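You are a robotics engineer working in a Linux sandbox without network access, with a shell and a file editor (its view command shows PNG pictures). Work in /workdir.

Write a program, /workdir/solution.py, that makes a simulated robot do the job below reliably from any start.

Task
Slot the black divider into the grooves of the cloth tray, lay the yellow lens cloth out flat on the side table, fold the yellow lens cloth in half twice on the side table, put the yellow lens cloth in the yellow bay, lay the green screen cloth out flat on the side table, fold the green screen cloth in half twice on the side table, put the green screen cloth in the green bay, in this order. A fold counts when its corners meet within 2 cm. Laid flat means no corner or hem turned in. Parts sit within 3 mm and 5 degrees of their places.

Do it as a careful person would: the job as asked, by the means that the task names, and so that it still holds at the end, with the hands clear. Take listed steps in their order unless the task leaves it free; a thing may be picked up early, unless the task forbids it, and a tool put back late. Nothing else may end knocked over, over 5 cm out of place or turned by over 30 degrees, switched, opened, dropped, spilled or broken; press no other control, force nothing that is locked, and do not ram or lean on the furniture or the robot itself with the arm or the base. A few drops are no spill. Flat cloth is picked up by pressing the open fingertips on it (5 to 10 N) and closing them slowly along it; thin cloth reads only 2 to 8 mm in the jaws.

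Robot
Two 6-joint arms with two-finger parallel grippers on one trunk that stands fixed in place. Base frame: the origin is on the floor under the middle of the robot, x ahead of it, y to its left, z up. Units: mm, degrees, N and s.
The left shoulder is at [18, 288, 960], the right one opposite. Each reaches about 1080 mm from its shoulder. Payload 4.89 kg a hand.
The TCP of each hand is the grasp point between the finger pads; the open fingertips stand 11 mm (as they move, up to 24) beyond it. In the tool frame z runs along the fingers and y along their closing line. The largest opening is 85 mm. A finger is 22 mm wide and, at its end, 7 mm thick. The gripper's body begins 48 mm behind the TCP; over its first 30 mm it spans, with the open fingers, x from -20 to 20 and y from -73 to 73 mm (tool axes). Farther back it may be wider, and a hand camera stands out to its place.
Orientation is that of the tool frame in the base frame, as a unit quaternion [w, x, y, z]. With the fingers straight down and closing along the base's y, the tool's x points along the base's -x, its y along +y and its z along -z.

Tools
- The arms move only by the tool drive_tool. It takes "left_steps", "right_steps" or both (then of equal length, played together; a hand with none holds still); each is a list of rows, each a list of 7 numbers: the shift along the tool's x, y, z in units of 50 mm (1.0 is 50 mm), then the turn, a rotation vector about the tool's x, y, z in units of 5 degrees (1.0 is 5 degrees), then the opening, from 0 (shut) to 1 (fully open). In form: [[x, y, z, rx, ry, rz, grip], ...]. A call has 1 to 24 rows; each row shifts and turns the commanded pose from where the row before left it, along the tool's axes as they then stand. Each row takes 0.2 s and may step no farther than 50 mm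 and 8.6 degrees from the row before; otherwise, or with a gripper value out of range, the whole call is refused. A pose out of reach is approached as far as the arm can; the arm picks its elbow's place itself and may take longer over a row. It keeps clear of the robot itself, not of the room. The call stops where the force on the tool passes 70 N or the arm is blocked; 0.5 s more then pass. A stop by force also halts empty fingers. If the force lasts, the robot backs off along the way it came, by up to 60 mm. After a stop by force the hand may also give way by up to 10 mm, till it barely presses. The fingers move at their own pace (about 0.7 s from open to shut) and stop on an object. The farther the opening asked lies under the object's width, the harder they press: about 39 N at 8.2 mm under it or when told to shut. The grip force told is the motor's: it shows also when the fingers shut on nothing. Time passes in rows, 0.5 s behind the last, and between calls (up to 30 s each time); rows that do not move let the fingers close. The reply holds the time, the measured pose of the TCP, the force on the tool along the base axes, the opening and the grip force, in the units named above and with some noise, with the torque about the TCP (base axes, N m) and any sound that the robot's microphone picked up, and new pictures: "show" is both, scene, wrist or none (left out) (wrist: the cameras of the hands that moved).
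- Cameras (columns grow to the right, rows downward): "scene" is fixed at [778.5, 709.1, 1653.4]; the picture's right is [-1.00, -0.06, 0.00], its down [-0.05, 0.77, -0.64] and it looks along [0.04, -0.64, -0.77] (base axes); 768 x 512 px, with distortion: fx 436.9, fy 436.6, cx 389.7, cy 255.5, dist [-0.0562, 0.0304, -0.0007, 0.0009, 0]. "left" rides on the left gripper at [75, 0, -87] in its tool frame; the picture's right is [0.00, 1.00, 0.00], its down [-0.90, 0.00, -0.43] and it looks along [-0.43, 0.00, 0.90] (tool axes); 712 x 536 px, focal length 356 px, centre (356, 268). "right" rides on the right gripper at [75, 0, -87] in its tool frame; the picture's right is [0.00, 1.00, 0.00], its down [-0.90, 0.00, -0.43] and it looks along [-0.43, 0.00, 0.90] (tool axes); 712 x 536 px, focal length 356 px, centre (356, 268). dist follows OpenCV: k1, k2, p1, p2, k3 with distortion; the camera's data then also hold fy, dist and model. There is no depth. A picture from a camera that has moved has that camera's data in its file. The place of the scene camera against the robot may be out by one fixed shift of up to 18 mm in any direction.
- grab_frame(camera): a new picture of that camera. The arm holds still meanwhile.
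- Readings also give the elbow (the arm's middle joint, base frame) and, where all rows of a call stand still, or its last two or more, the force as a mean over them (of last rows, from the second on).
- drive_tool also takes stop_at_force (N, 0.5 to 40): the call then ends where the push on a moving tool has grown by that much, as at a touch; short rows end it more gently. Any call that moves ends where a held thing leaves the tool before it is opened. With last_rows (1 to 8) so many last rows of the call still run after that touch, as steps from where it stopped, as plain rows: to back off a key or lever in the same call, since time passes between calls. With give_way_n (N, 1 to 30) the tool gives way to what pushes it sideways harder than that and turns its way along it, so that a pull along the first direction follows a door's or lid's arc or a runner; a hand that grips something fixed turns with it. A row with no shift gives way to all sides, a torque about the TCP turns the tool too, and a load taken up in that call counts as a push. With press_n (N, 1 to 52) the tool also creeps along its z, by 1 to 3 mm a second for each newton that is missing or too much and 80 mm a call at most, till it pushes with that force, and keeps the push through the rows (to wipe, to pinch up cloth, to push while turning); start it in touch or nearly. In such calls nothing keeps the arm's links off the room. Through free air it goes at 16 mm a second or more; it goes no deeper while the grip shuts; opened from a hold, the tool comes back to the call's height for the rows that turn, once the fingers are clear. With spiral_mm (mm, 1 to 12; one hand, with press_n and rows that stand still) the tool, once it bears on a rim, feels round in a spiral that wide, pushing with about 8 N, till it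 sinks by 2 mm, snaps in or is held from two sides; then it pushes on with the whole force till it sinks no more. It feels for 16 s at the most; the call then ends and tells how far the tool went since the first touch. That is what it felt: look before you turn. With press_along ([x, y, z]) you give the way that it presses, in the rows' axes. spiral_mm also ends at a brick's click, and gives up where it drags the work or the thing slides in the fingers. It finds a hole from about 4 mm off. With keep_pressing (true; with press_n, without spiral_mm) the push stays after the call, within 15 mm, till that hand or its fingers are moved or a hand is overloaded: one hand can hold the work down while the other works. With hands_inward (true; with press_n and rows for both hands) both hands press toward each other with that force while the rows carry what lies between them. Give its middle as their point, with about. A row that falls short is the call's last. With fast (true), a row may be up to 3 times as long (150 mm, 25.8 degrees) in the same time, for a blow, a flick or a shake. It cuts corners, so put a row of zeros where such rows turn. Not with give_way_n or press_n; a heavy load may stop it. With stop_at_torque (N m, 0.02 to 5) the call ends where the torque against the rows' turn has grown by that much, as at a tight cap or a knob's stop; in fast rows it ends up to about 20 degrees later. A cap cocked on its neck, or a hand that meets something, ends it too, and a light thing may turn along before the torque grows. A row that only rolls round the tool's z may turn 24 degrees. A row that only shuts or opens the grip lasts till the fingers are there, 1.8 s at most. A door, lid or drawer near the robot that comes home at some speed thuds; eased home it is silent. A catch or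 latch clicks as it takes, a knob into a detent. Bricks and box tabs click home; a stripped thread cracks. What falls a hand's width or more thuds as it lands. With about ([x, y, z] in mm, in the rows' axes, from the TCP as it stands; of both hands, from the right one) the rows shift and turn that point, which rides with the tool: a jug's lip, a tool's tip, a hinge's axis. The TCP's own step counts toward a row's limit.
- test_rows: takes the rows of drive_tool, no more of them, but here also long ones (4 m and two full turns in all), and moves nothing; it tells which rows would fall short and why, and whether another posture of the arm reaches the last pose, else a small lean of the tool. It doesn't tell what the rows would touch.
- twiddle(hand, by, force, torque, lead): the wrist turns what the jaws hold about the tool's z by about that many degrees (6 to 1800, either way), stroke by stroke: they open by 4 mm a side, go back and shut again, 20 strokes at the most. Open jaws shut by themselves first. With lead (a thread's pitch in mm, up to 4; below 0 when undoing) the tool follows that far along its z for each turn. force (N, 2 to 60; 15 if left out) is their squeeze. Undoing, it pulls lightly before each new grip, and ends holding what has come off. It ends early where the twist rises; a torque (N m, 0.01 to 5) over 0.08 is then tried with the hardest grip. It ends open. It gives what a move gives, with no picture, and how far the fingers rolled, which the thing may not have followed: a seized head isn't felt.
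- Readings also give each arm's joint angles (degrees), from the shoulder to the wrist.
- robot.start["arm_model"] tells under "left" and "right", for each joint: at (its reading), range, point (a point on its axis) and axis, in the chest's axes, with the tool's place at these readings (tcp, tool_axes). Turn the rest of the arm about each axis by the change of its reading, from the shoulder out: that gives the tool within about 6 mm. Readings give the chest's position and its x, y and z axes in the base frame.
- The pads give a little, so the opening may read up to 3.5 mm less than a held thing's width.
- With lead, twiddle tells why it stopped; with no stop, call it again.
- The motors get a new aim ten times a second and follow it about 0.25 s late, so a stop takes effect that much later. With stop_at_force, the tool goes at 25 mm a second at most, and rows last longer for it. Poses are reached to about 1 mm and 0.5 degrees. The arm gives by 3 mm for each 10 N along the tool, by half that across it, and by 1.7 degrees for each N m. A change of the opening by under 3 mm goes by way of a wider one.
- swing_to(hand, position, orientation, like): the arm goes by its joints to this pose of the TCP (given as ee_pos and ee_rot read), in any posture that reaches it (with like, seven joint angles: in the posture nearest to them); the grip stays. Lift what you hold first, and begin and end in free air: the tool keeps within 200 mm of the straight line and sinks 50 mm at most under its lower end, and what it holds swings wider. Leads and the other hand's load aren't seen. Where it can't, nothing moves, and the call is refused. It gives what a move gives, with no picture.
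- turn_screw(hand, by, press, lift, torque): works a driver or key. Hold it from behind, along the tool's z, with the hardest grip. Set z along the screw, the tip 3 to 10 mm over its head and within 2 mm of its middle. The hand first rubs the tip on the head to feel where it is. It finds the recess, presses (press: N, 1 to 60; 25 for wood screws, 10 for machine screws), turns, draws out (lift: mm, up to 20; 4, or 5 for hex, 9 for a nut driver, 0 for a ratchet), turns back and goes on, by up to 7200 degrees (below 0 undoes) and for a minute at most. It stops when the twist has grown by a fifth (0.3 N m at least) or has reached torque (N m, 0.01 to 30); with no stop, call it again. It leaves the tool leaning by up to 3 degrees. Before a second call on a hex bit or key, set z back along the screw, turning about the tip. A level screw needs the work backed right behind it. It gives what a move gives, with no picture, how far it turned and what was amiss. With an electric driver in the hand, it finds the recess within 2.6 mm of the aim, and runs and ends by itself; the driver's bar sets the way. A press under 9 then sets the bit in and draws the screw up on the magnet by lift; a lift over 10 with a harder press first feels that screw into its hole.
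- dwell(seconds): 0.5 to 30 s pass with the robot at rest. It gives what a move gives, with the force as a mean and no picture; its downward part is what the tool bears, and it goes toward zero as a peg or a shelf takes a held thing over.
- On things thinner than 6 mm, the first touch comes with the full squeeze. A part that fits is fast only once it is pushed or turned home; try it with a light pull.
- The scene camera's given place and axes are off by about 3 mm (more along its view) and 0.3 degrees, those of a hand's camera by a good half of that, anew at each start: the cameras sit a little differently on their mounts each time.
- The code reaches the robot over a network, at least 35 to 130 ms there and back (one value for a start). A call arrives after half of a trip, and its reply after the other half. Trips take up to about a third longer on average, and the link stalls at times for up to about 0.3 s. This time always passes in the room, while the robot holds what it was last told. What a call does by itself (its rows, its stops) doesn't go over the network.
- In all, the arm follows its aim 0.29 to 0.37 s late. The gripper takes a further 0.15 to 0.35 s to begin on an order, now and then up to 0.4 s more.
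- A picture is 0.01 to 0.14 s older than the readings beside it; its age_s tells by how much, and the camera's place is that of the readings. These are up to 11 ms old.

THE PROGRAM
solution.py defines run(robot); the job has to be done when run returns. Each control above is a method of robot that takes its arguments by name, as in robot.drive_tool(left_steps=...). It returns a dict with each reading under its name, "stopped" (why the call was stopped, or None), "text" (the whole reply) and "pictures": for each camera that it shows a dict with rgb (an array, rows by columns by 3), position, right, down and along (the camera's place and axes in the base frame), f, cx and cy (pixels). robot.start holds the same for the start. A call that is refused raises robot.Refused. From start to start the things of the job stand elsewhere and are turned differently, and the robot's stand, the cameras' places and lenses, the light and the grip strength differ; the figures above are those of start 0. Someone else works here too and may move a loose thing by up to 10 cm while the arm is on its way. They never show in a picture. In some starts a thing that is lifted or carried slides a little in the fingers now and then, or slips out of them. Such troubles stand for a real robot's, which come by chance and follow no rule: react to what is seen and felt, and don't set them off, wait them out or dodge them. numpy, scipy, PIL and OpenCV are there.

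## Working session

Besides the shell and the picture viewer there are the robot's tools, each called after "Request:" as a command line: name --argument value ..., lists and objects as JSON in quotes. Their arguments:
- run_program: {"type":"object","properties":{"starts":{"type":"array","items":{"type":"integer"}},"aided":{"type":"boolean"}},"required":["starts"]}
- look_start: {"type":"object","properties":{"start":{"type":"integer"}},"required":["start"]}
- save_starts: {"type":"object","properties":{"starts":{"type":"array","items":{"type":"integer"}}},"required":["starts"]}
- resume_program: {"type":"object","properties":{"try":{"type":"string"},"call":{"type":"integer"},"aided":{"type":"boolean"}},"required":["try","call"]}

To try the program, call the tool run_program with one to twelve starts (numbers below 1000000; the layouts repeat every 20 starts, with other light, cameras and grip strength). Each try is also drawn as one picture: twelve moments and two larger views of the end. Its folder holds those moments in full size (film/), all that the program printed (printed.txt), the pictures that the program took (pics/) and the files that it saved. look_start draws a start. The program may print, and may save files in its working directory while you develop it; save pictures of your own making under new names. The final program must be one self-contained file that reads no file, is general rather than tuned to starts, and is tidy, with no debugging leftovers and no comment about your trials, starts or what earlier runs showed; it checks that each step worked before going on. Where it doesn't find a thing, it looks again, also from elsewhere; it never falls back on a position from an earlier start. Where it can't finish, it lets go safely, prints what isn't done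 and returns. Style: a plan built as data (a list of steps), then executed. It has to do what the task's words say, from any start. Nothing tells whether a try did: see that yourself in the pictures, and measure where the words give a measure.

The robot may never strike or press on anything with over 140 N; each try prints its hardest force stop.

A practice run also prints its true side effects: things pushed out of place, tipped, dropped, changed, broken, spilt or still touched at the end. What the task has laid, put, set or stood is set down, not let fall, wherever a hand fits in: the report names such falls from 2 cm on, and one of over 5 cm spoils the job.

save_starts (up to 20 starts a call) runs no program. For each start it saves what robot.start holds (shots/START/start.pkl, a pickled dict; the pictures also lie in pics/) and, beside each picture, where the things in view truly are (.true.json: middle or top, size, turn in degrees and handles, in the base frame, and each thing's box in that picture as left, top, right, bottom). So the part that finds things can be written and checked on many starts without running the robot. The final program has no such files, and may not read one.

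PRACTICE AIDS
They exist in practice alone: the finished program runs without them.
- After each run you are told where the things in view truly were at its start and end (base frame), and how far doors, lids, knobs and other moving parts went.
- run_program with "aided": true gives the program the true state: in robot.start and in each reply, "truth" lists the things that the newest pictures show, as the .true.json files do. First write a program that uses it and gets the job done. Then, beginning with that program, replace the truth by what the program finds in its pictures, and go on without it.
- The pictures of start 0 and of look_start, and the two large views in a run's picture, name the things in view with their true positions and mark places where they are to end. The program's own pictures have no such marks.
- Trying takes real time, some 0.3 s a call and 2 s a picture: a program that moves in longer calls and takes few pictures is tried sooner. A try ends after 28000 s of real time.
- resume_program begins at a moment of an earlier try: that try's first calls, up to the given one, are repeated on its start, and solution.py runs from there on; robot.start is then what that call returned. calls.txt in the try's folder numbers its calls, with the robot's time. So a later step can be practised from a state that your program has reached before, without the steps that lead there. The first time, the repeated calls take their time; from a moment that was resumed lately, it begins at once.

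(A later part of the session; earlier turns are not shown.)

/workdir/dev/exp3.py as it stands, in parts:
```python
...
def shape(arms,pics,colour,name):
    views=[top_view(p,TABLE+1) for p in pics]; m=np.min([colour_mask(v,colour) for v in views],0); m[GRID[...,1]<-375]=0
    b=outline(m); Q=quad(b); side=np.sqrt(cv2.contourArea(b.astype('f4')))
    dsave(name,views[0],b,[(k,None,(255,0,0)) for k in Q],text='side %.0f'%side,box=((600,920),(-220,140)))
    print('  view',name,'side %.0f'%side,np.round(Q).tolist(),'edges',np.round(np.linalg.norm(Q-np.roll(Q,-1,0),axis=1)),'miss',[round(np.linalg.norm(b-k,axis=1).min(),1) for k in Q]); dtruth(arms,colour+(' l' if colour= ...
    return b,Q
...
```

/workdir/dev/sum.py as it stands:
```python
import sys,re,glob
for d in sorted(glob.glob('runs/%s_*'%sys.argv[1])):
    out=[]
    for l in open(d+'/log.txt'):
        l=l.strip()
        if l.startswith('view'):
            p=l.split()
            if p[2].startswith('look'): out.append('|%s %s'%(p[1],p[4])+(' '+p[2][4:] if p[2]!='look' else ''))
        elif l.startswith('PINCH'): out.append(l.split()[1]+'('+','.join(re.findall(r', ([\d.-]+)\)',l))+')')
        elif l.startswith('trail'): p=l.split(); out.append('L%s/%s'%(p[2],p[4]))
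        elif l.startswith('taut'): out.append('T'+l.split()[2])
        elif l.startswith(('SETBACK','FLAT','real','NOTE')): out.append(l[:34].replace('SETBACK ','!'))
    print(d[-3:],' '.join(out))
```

```bash
cd /workdir; python dev/sum.py 010; python - <<'E'
import cv2,numpy as np,glob,os
rows=[]
for s in (303,306,307,308,309,311):
    row=[]
    for k,box in (('_half_',(130,480,130,580)),('_quarter_',(160,490,190,520)),('hang',(60,460,206,506)),('_bay_',(130,500,170,540))):
        f=sorted(glob.glob('runs/010_start%d/d*%s*.png'%(s,k)))[-1]; im=cv2.imread(f)[box[0]:box[1],box[2]:box[3]]; z=320/im.shape[0]
        im=cv2.resize(im,(int(im.shape[1]*z),320),interpolation=cv2.INTER_AREA); cv2.putText(im,os.path.basename(f)[:-4],(4,14),0,0.5,(255,255,255),1); row.append(im)
    rows.append(np.hstack(row))
cv2.imwrite('dev/g.png',np.vstack(rows))
E
```

```text
300 |d01 118 heap(2.6) L240/1.1 tip(2.2) T317 adj(2.7) T197 |d04 238 relay(2.4,2.4) |d05 242 relay(2.6,2.4) |d06 241 relay(2.7,2.0) |d07 241 relay(2.8,2.1) |d08 241 relay(3.2,2.1) |d09 234 heap(1.6) L271/11.2 tip(3.0) T285 adj(2.2) T212 |d12 239 relay(2.0,2.5) |d13 238 relay(1.8,2.0) |d14 241 relay(2.0,2.7) |d15 238 relay(2.6,1.9) |d16 239 relay(2.5,2.4) real 1335.0323226451874
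301 |d01 132 heap(2.9) L202/9.9 tip(3.6) T192 adj(2.6) T221 |d04 147 heap(3.1) L231/9.3 tip(2.1) T235 !no corner hangs out |d07 122 heap(3.5) L194/0.0 tip(1.5) T192 adj(4.6) T175 |d10 197 relay(2.3,3.5) |d11 223 relay(2.3,2.2) |d12 222 relay(2.4,3.6) |d13 223 relay(2.6,4.2) |d14 226 heap(3.1) L260/9.9 tip(4.0) T278 adj(2.6) T207 real 1531.8889141082764
302 |d01 121 heap(2.9) L272/3.0 tip(2.0) T284 adj(3.7) T171 |d04 167 heap(3.6) L165/16.5 !the cloth hangs bunched |d06 135 heap(6.1) L97/24.4 !the cloth hangs bunched |d08 121 heap(4.5) L115/8.3 !the cloth hangs bunched |d10 125 heap(2.1) L207/11.6 tip(2.8) T246 adj(1.4) T178 |d13 228 relay(3.1,2.0) |d14 239 relay(2.1,1.9) |d15 241 heap(1.9) L291/8.3 tip(1.9) T301 adj(2.5) T201 real 1572.7874422073364
303 |d01 132 heap(2.9) L188/6.3 tip(3.4) T183 adj(2.8) T211 |d04 192 heap(1.9) L279/2.0 adj(2.1) T199 |d06 239 relay(2.5,2.2) |d07 240 relay(2.4,2.7) |d08 233 relay(1.7,2.6) |d09 240 relay(1.9,1.8) |d10 239 FLAT at 315.2 fold1(2.8,1.7) |d15 169 half fold2(4.1) |d19 124 quarter stow(3.5) real 1406.9216361045837
304 |d01 119 heap(1.5) L325/8.7 tip(2.3) !the grip was lost |d03 148 heap(2.5) L240/9.2 !the cloth hangs bunched |d05 148 heap(1.8) L306/11.9 tip(1.9) T321 !no corner hangs out |d08 166 heap(1.9) L287/6.9 tip(2.1) T314 adj(1.8) T227 |d11 241 relay(2.4,1.9) |d12 237 relay(1.6,2.2) |d13 235 relay(2.7,2.0) |d14 240 heap(1.9) L311/0.0 off(2.3) T291 adj(2.3) T181 real 1316.3082647323608
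305 |d01 134 heap(3.2) L254/6.6 tip(2.9) T253 adj(2.4) T204 |d04 166 heap(2.0) L292/4.2 adj(2.1) T197 |d06 240 relay(2.3,2.6) |d07 239 relay(2.0,2.3) |d08 239 relay(1.8,1.9) |d09 236 relay(1.8,2.3) |d10 238 relay(1.8,2.1) |d11 237 relay(2.0,1.6) |d12 241 relay(2.1,2.4) |d13 241 relay(2.1,2.0) |d14 233 relay(2.0,2.2) |d15 241 relay(2.3,2.0) |d16 240 relay(1.9,2.1) real 1363.908000946045
306 |d01 117 heap(2.2) L211/11.1 tip(2.4) T191 !no corner hangs out |d04 179 heap(2.0) L215/1.8 tip(3.4) T206 adj(3.0) T206 |d07 217 relay(2.1,2.6) |d08 241 relay(2.1,2.6) |d09 243 FLAT at 193.5 fold1(2.4,1.7) |d14 171 half fold2(6.7) |d18 122 quarter stow(6.7) real 883.4748928546906
307 |d01 133 heap(2.3) L293/1.1 off(1.2) T282 adj(2.6) T202 |d04 237 relay(2.7,2.9) |d05 240 FLAT at 136.7 fold1(2.1,2.1) |d10 169 half fold2(7.1) |d14 120 quarter stow(3.2) real 718.5043134689331
308 |d01 120 heap(1.3) L288/2.1 off(12.1) T267 adj(2.0) T194 |d04 240 relay(2.5,1.5) |d05 238 relay(1.9,2.8) |d06 241 FLAT at 178.9 fold1(1.5,1.4) |d11 170 half fold2(2.6) |d15 127 quarter stow(2.6) real 878.2038660049438
309 |d01 133 heap(2.8) L219/0.0 tip(1.9) T232 adj(2.1) T187 |d04 234 heap(1.8) L303/4.0 tip(2.3) T303 adj(2.6) T198 |d07 237 relay(1.9,1.9) |d08 240 FLAT at 237.9 fold1(1.7,1.8) |d13 168 half fold2(4.5) |d17 120 quarter stow(3.9) real 1175.261489868164
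310 |d01 120 heap(0.0) !the grip was lost |d02 121 heap(2.6) L224/1.4 tip(2.4) T234 !no corner hangs out |d05 162 heap(2.1) L295/6.5 tip(3.0) T300 adj(2.1) T214 |d08 240 relay(2.7,2.1) |d09 240 relay(2.4,2.4) |d10 221 heap(1.9) L260/7.6 tip(3.2) T273 !no corner hangs out |d13 155 heap(2.8) L188/16.9 tip(3.7) T170 adj(2.4) T209 |d16 168 heap(2.5) L272/2.4 off(3.0) T264 adj(2.2) T193 real 1457.397888660431
311 |d01 133 heap(2.5) L289/2.5 off(2.4) T266 adj(2.3) T189 |d04 236 relay(1.4,2.4) |d05 239 relay(2.4,1.6) |d06 239 relay(2.4,1.3) |d07 236 FLAT at 181.9 fold1(2.2,1.7) |d12 167 half fold2(6.6) |d16 119 quarter stow(8.0) real 844.2250256538391
```

View /workdir/dev/g.png

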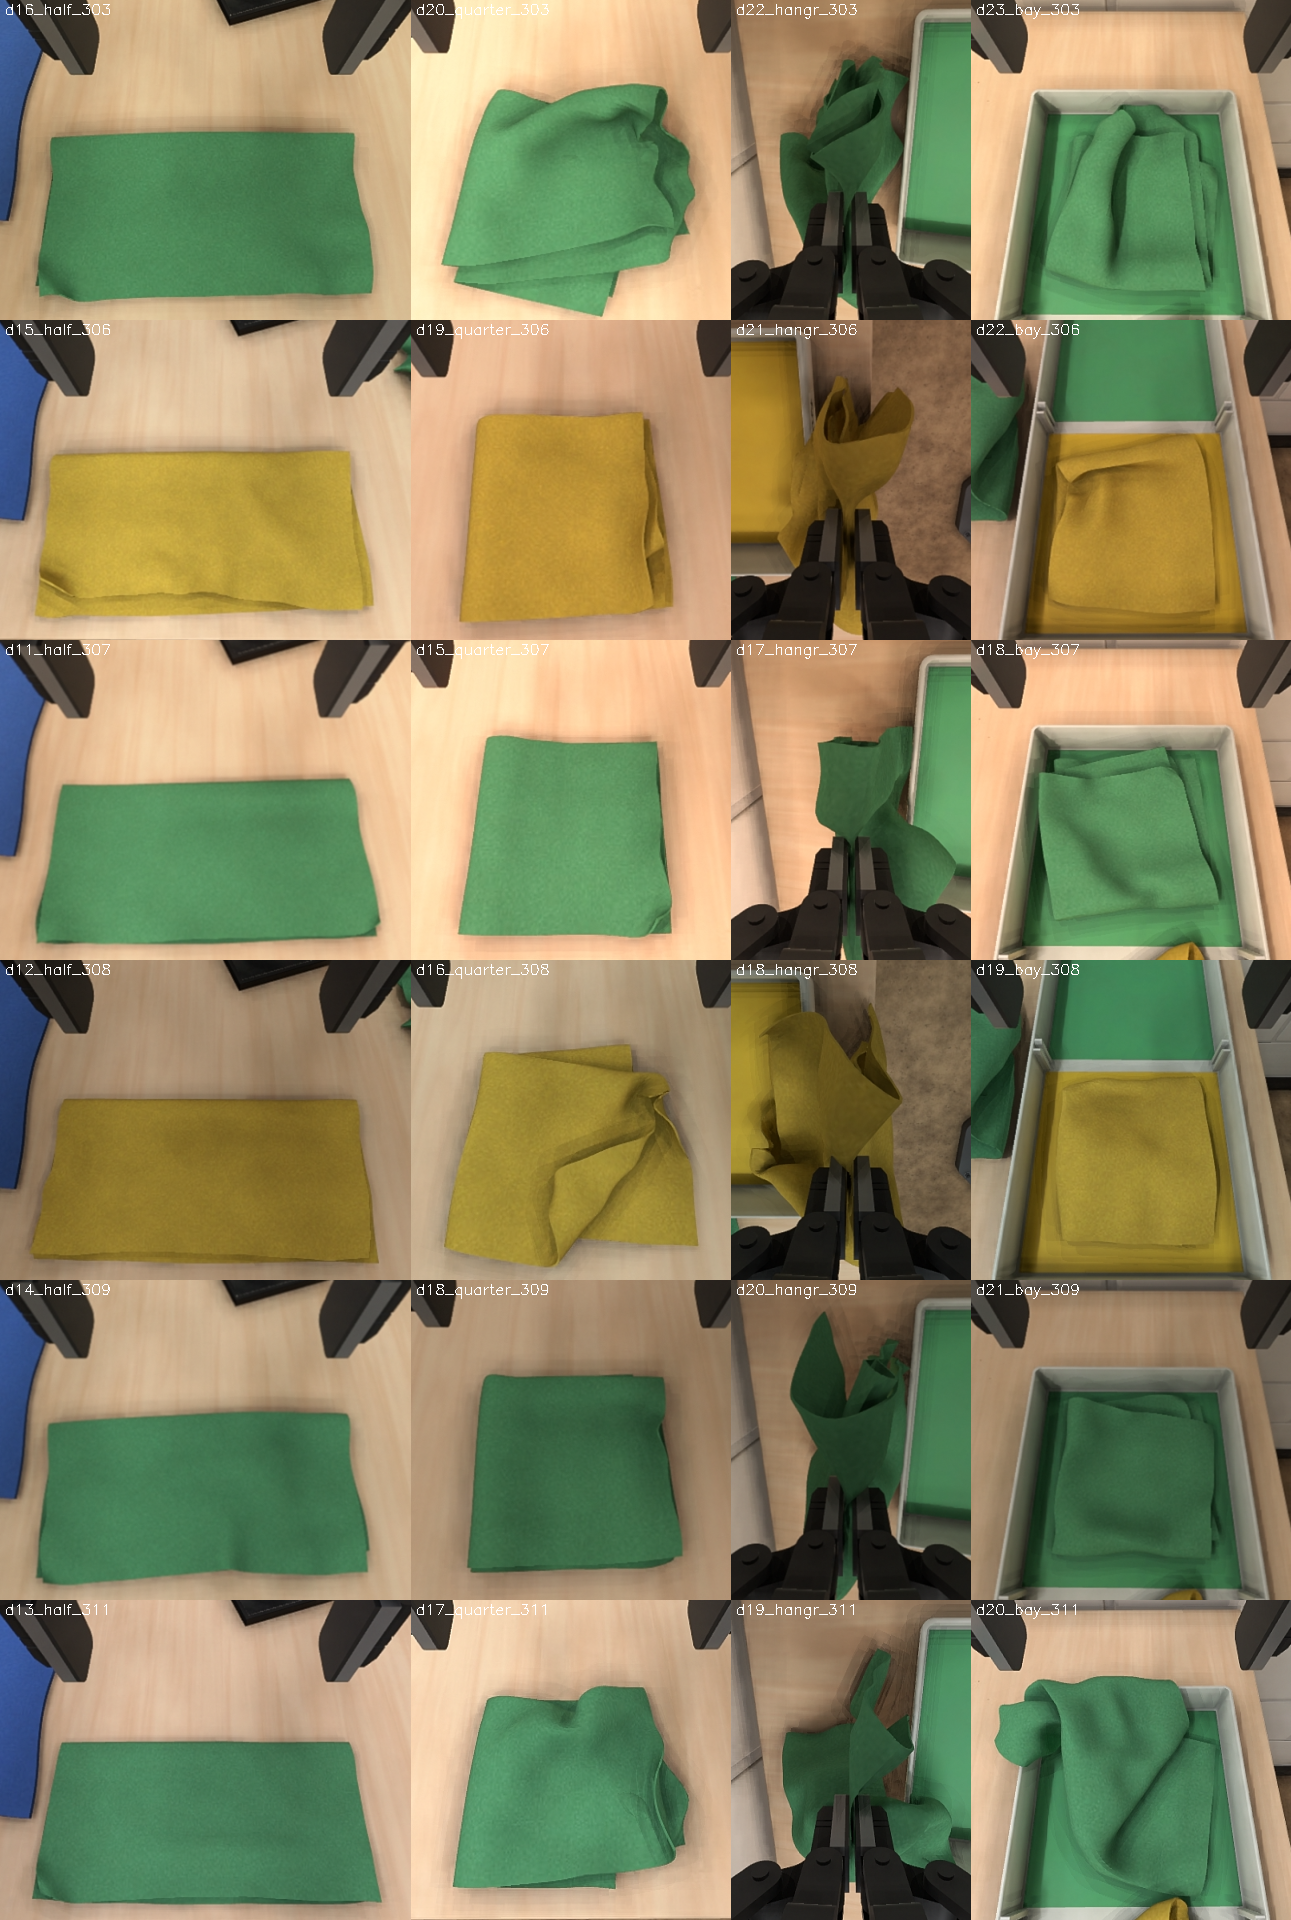

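```bash
cd /workdir; python - <<'E'
import cv2,numpy as np,glob,os,re
ims=[]
for s,ks in ((300,(5,6,7,8,9,13,14,15)),(305,(7,8,9,10,11,12,13,14)),(301,(11,12,13,14)),(310,(8,9,10)),(302,(15,))):
    log=open('runs/010_start%d/log.txt'%s).read()
    for k in ks:
        im=cv2.imread('runs/010_start%d/t%02d_0.jpg'%(s,k))[55:365,400:710][::-1,::-1].copy()
        m=re.search(r'view d%02d.*sides (.*) miss (.*) stray (.*)'%k,log)
        for i,t in enumerate(('%d d%d'%(s,k),m.group(1),m.group(2),m.group(3))): cv2.putText(im,t,(70,130+16*i),0,0.42,(0,0,0),1)
        ims.append(im)
cv2.imwrite('dev/g.png',np.vstack([np.hstack(ims[i:i+6]) for i in range(0,len(ims),6)]))
E
grep -A14 'PINCH relay' runs/010_start305/log.txt | sed -n 1,15p | cut -c1-200
```

```text
PINCH relay [('l', 2.3, 2.3), ('r', 2.6, 2.6)]
#62 drive 9.5s clk 171.7 L[8] [691, 51, 1010] e1 F[0.0, -0.9, 0.7] g2.3 R[8] [688, -141, 1010] e3 F[0.7, 0.7, -0.5] g2.6
#63 drive 23.7s clk 176.8 L[22] [854, 52, 772] e4 F[-0.6, -0.3, 3.0] g2.5 R[22] [856, -144, 769] e3 F[-0.5, -0.1, 0.2] g2.6
#64 drive 6.2s clk 178.2 L[1] [853, 52, 770] e2 F[0.4, 0.2, -0.3] g22.5 R[1] [856, -143, 769] e3 F[0.1, -0.4, 0.0] g22.5
#65 drive 6.4s clk 180.4 L[8] [888, 86, 839] e2 F[-0.3, 0.0, -1.0] g22.5 R[8] [891, -179, 837] e2 F[0.0, 0.0, 0.0] g22.5
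#66 drive 5.0s clk 182.9 L[9] [748, 68, 1074] e4 F[1.1, 0.3, -0.6] g85.1 R[9] [750, -154, 1076] e2 F[-0.6, -0.2, -0.4] g85.1
  view d07 look side 239 sides [246, 231, 231, 247] miss [4.5, 7.7, 2.2, 6.4] stray 8.0
     C [([636, -152], 'f0.0 a96 b0.6 c0.7', [240, 245]), ([658, 87], 'f0.2 a95 b3.4 c0.8', [245, 220]), ([871, -161], 'f3.2 a96 b6.0 c1.4', [20, 240]), ([888, 72], 'f7.7 a56 b6.4 c2.5', [30, 25])]
     T green  [[653.0, 86.0, 741.0], [631.0, -155.0, 743.0], [862.0, -165.0, 747.0], [886.0, 67.0, 755.0]] 759.0
#67 drive 3.8s clk 185.8 L[10] [882, 61, 767] e3 F[0.0, 0.4, -0.1] g42.4 R[10] [862, -153, 766] e3 F[0.6, -0.1, 0.7] g42.5
#68 drive 3.8s clk 187.1 L[3] [882, 61, 763] e6 F[-0.7, 0.3, 6.0] g42.4 R[3] [862, -153, 763] e6 F[-3.3, -2.6, 8.4] g42.7
#69 drive 12.5s clk 190.1 L[12] [870, 46, 765] e21 F[1.5, 0.3, 8.4] g2.0 R[12] [850, -136, 765] e22 F[1.1, -0.8, 5.7] g2.3
#70 drive 5.4s clk 191.4 L[3] [869, 46, 780] e5 F[0.1, -0.6, -0.7] g2.0 R[3] [849, -136, 782] e4 F[0.0, -0.6, 0.6] g2.3
PINCH relay [('l', 2.0, 2.0), ('r', 2.3, 2.3)]
#71 drive 13.0s clk 194.2 L[10] [690, 44, 1008] e3 F[-0.4, -0.5, 0.1] g2.0 R[10] [690, -136, 1008] e1 F[0.6, 0.3, 0.0] g2.3
```

View /workdir/dev/g.png

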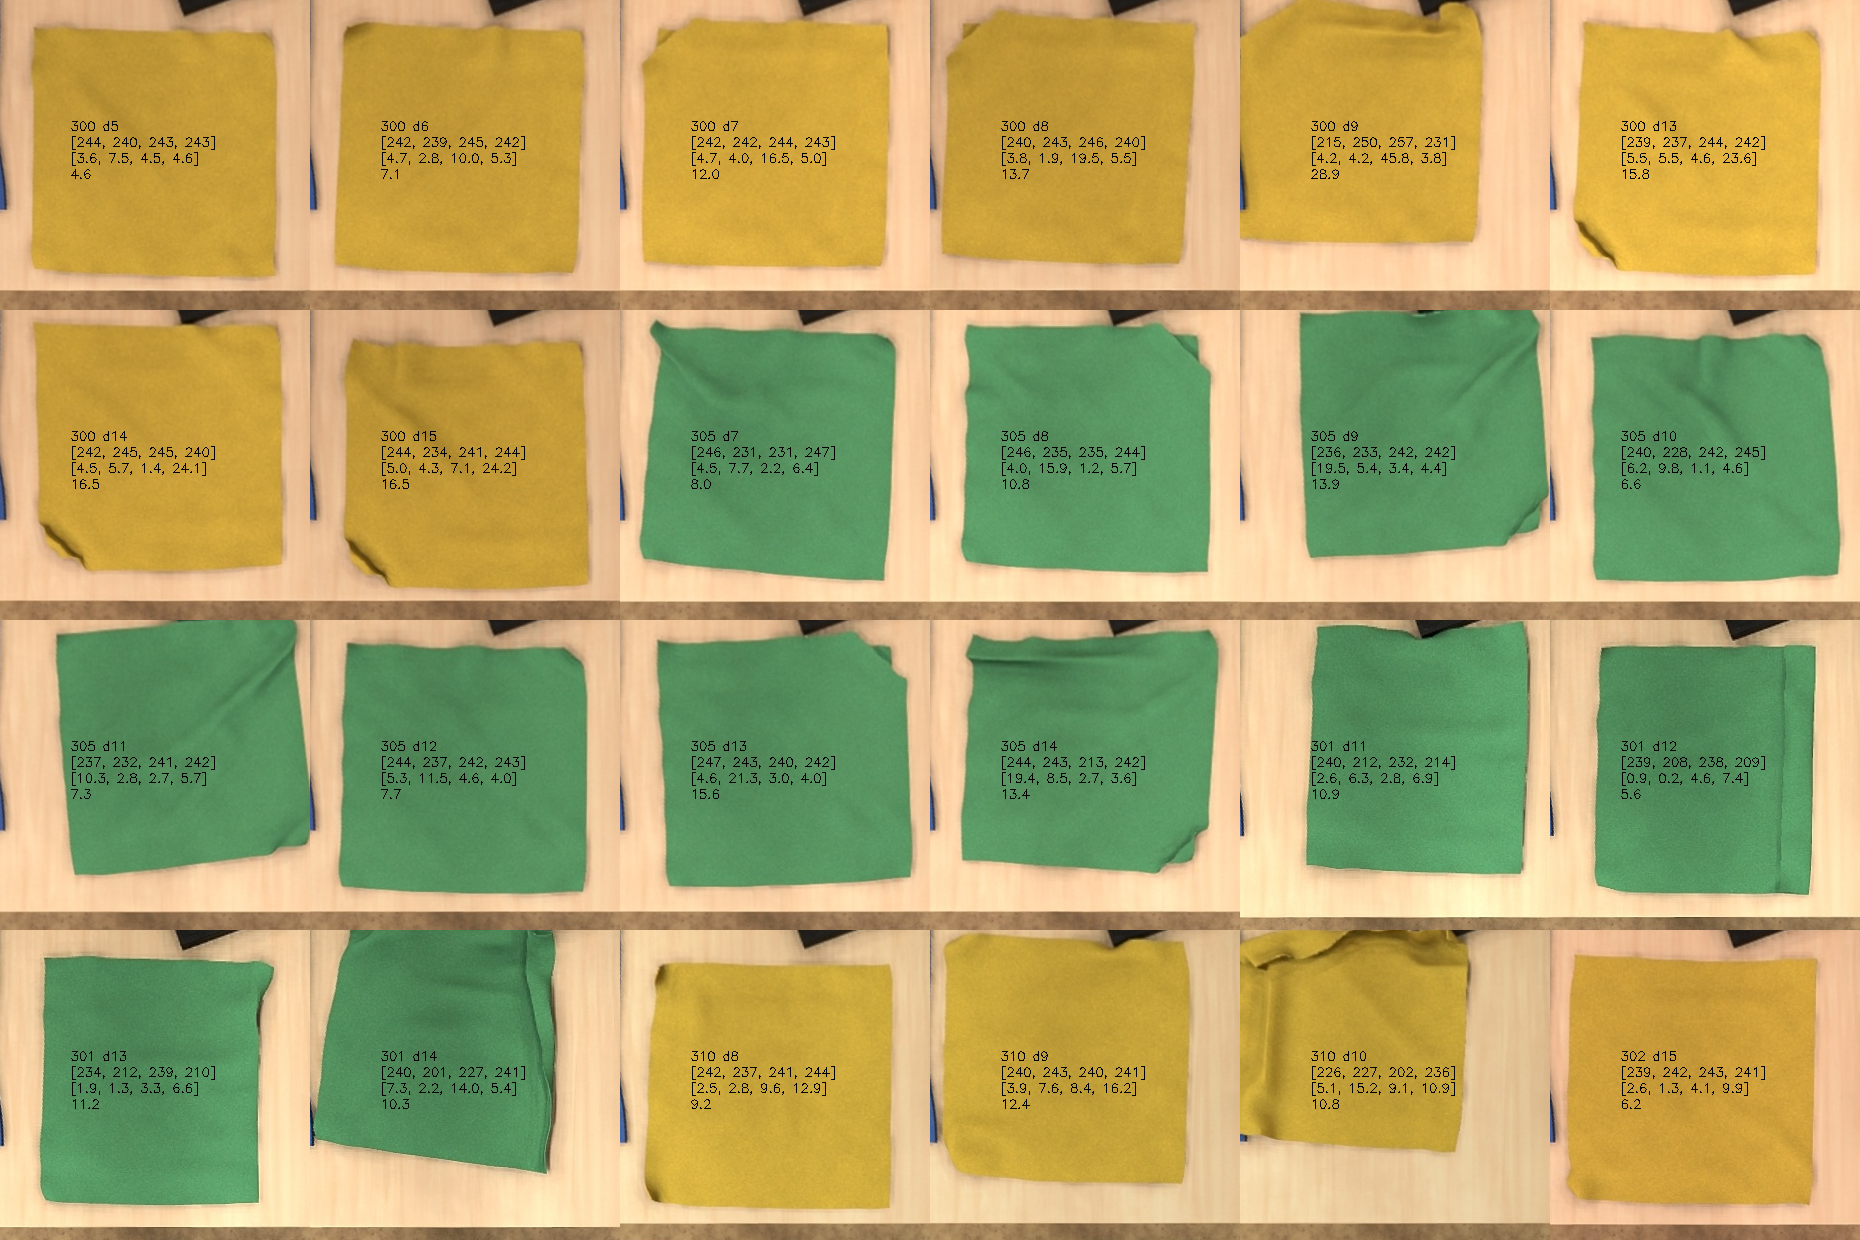

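```bash
cd /workdir; ls; ls dev; wc -l dev/*.py; cat dev/core.py
```

```text
dev
pics
runs
shots
solution.py
start0
cloth.py
core.py
dbg.py
exp1.py
exp2.py
exp3.py
exp4.py
g.png
g2.png
grid.py
lib0.py
m0.png
m12.png
m18.png
m6.png
mont.py
stats.py
sum.py
vis.py
  389 dev/cloth.py
  192 dev/core.py
   63 dev/dbg.py
   69 dev/exp1.py
  133 dev/exp2.py
   96 dev/exp3.py
   36 dev/exp4.py
   12 dev/grid.py
   61 dev/lib0.py
   11 dev/mont.py
   13 dev/stats.py
   13 dev/sum.py
   25 dev/vis.py
 1113 total
import itertools
import re

import numpy as np
import cv2
from scipy.spatial.transform import Rotation

HANDS = ("left", "right")
SIDE = {"left": 1.0, "right": -1.0}
OTHER = {"left": "right", "right": "left"}
UP = np.array([0.0, 0.0, 1.0])
FULL_GAP = 85.0
TIP = 24.0
TABLE = 740.0
EMPTY_GAP = 0.7

class Setback(Exception):
    pass

def unit(v):
    v = np.asarray(v, float)
    return v / max(np.linalg.norm(v), 1e-9)

def heading(v):
    return float(np.degrees(np.arctan2(v[1], v[0])))

def toward(angle):
    return np.array([np.cos(np.radians(angle)), np.sin(np.radians(angle))])

def wrap(angle, period=360.0):
    return (angle + period / 2) % period - period / 2

def across(v):
    return np.array([-v[1], v[0]])

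def tool_axes(yaw, lean=(0.0, 0.0)):
    """Fingers down, turned by yaw; lean is the fingertips' outward slant, a level vector in degrees."""
    slant = Rotation.from_rotvec([lean[1], -lean[0], 0.0], degrees=True)
    return (slant * Rotation.from_euler("z", yaw, degrees=True)).as_matrix() @ np.diag([-1.0, 1.0, -1.0])

class Arms:
    def __init__(self, robot):
        self.robot = robot
        self.now = dict(robot.start)
        self.aim = {h: self.measured(h) for h in HANDS}
        self.grip = {h: (0.0 if self.now[h + "_gripper_force"] > 5 else min(self.gap(h), FULL_GAP)) for h in HANDS}
        self.base = {"left": np.array([60, 420, 960.]), "right": np.array([60, -420, 960.])}

    def measured(self, hand):
        w, x, y, z = self.now[hand + "_ee_rot"]
        return np.array(self.now[hand + "_ee_pos"], float), Rotation.from_quat([x, y, z, w]).as_matrix()

    def gap(self, hand):
        return self.now[hand + "_finger_gap"]

    def tip(self, hand):
        p, axes = self.measured(hand)
        return p + TIP * axes[:, 2]

    def shifted(self, hand, shift):
        p, axes = self.measured(hand)
        return p + shift, axes

    def yaw(self, hand):
        axes = self.measured(hand)[1]
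        slant = Rotation.align_vectors([-UP], [axes[:, 2]])[0].as_matrix()
        return heading(-(slant @ axes)[:, 0])

    def span(self, hand, p, axes):
        wrist = p - 242.0 * axes[:, 2] - self.base[hand]
        bearing = heading(wrist) + SIDE[hand] * np.degrees(np.arcsin(134.0 / np.hypot(*wrist[:2])))
        out = np.append(toward(bearing), 0.0)
        link = unit(np.cross(axes[:, 2], np.cross(UP, out)))
        link *= np.sign(link @ out)
        wrist = wrist - 100.0 * link
        return float(np.hypot(wrist @ out, wrist[2]))

    def pose(self, hand, tip, yaw, level_jaws=False, lean=(0., 0.)):
        """The most upright reachable pose with the fingertips at tip."""
        tip = np.asarray(tip, float)
        way = unit((tip - self.base[hand])[:2])
        if level_jaws:
            way = toward(yaw) * np.sign(toward(yaw) @ way)
        for slant in np.arange(0.0, 46.0, 1.0):
            axes = tool_axes(yaw, way * slant + lean)
            p = tip - TIP * axes[:, 2]
            if self.span(hand, p, axes) < 800.0:
                return p, axes
        return None

    def call(self, name, **arguments):
        reply = getattr(self.robot, name)(**arguments)
        self.now.update(reply)
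        return reply

    def drive(self, rows, **options):
        count = max(len(steps) for steps in rows.values())
        show = options.pop("show", "none")
        for first in range(0, count, 24):
            reply = self.call("drive_tool", show=show if first + 24 >= count else "none", **options,
                              **{h + "_steps": steps[first:first + 24] for h, steps in rows.items()})
            if reply["stopped"]:
                row = re.search(r"row (\d+)", reply["stopped"])
                self.last_row = first + (int(row.group(1)) if row else 1)
                break
        for hand, steps in rows.items():
            self.grip[hand] = steps[-1][6] * FULL_GAP
        return reply

    def rows(self, stages, step, turn, gaps):
        """Rows through the stages, easing into the last, and the stage that each row belongs to."""
        hands = [h for h in HANDS if any(h in stage for stage in stages)]
        at = {h: self.measured(h) for h in hands}
        rows, owner = {h: [] for h in hands}, []
        for index, stage in enumerate(stages):
            goal = {h: stage.get(h, at[h]) for h in hands}
            turns = {h: Rotation.from_matrix(at[h][1].T @ goal[h][1]).as_rotvec(degrees=True) for h in hands}
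            length = max(np.linalg.norm(goal[h][0] - at[h][0]) for h in hands)
            count = int(np.ceil(max(length / step, max(np.linalg.norm(t) for t in turns.values()) / turn, 0.01)))
            shares = [1.0] * count + ([0.3] if index == len(stages) - 1 and length / count > 12 else [])
            owner += [index] * len(shares)
            for h in hands:
                axes, grip = at[h][1], gaps.get(h, self.grip[h]) / FULL_GAP
                for share in np.array(shares) / sum(shares):
                    shift = axes.T @ (goal[h][0] - at[h][0]) * share
                    rows[h].append([float(v) for v in (*shift / 50, *turns[h] * share / 5, grip)])
                    axes = axes @ Rotation.from_rotvec(turns[h] * share, degrees=True).as_matrix()
            at = goal
        self.aim.update(at)  #D
        return rows, owner

    def move(self, *stages, step=45.0, turn=8.4, rest=0, gaps=None, holding=(), **options):
        """Each stage maps hands to poses; the hands pass through the stages together."""
        if any(pose is None for stage in stages for pose in stage.values()):
            raise Setback("a place is out of reach")
        for _ in range(4):
            rows, owner = self.rows(stages, step, turn, gaps or {})
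            reply = self.drive({h: r + [[0.0] * 6 + r[-1][6:]] * rest for h, r in rows.items()}, **options)
            if any(self.gap(h) < EMPTY_GAP for h in holding):
                raise Setback("the grip was lost")
            if "left the tool" not in (reply["stopped"] or ""):
                break
            stages = stages[owner[min(self.last_row, len(owner)) - 1]:]
        return reply

    def fingers(self, gaps, **options):
        return self.drive({h: [[0.0] * 6 + [float(g) / FULL_GAP] for g in np.atleast_1d(gap)] for h, gap in gaps.items()}, **options)

    def picture(self, camera):
        return self.call("grab_frame", camera=camera)["pictures"][camera]

ORIGIN = np.array([540.0, -600.0])
SHAPE = (600, 1120)
GRID = np.stack(np.meshgrid(np.arange(SHAPE[0]), np.arange(SHAPE[1]), indexing="ij"), -1) + ORIGIN

def project(picture, points):
    offset = np.asarray(points, float) - picture["position"]
    depth = np.maximum(offset @ picture["along"], 1.0)
    x, y = offset @ picture["right"] / depth, offset @ picture["down"] / depth
    if "dist" in picture:
        k1, k2, p1, p2, k3 = picture["dist"]
        r2 = x * x + y * y
        k = 1 + k1 * r2 + k2 * r2 ** 2 + k3 * r2 ** 3
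        x, y = x * k + 2 * p1 * x * y + p2 * (r2 + 2 * x * x), y * k + p1 * (r2 + 2 * y * y) + 2 * p2 * x * y
    return np.stack([picture["f"] * x + picture["cx"], picture.get("fy", picture["f"]) * y + picture["cy"]], -1)

def top_view(picture, height):
    pixels = project(picture, np.dstack([GRID, np.full(SHAPE, height)])).astype(np.float32)
    return cv2.remap(picture["rgb"], pixels[..., 0], pixels[..., 1], cv2.INTER_LINEAR)

COLOURS = {"yellow": (36, 64, 0.54, 0.15), "green": (95, 170, 0.25, 0.08), "blue": (200, 245, 0.35, 0.1)}

def colour_mask(rgb, colour):
    h, s, v = cv2.split(cv2.cvtColor(cv2.GaussianBlur(rgb, (0, 0), 0.8).astype(np.float32) / 255, cv2.COLOR_RGB2HSV))
    low, high, vivid, bright = COLOURS[colour]
    return ((h > low) & (h < high) & (s > vivid) & (v > bright)).astype(np.uint8)

def outline(mask):
    """The largest region's border, counter-clockwise, a point every millimetre."""
    contours = cv2.findContours(mask, cv2.RETR_EXTERNAL, cv2.CHAIN_APPROX_NONE)[0]
    if not contours:
        return None
    points = max(contours, key=cv2.contourArea)[:, 0, ::-1] + ORIGIN
    if len(points) < 100:
        return None
    if cv2.contourArea(points.astype(np.float32), True) < 0:
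        points = points[::-1]
    points = (np.roll(points, 1, 0) + 2 * points + np.roll(points, -1, 0)) / 4
    closed = np.vstack([points, points[:1]])
    length = np.append(0, np.cumsum(np.linalg.norm(np.diff(closed, axis=0), axis=1)))
    return np.stack([np.interp(np.arange(0, length[-1], 1.0), length, closed[:, k]) for k in (0, 1)], 1)
```

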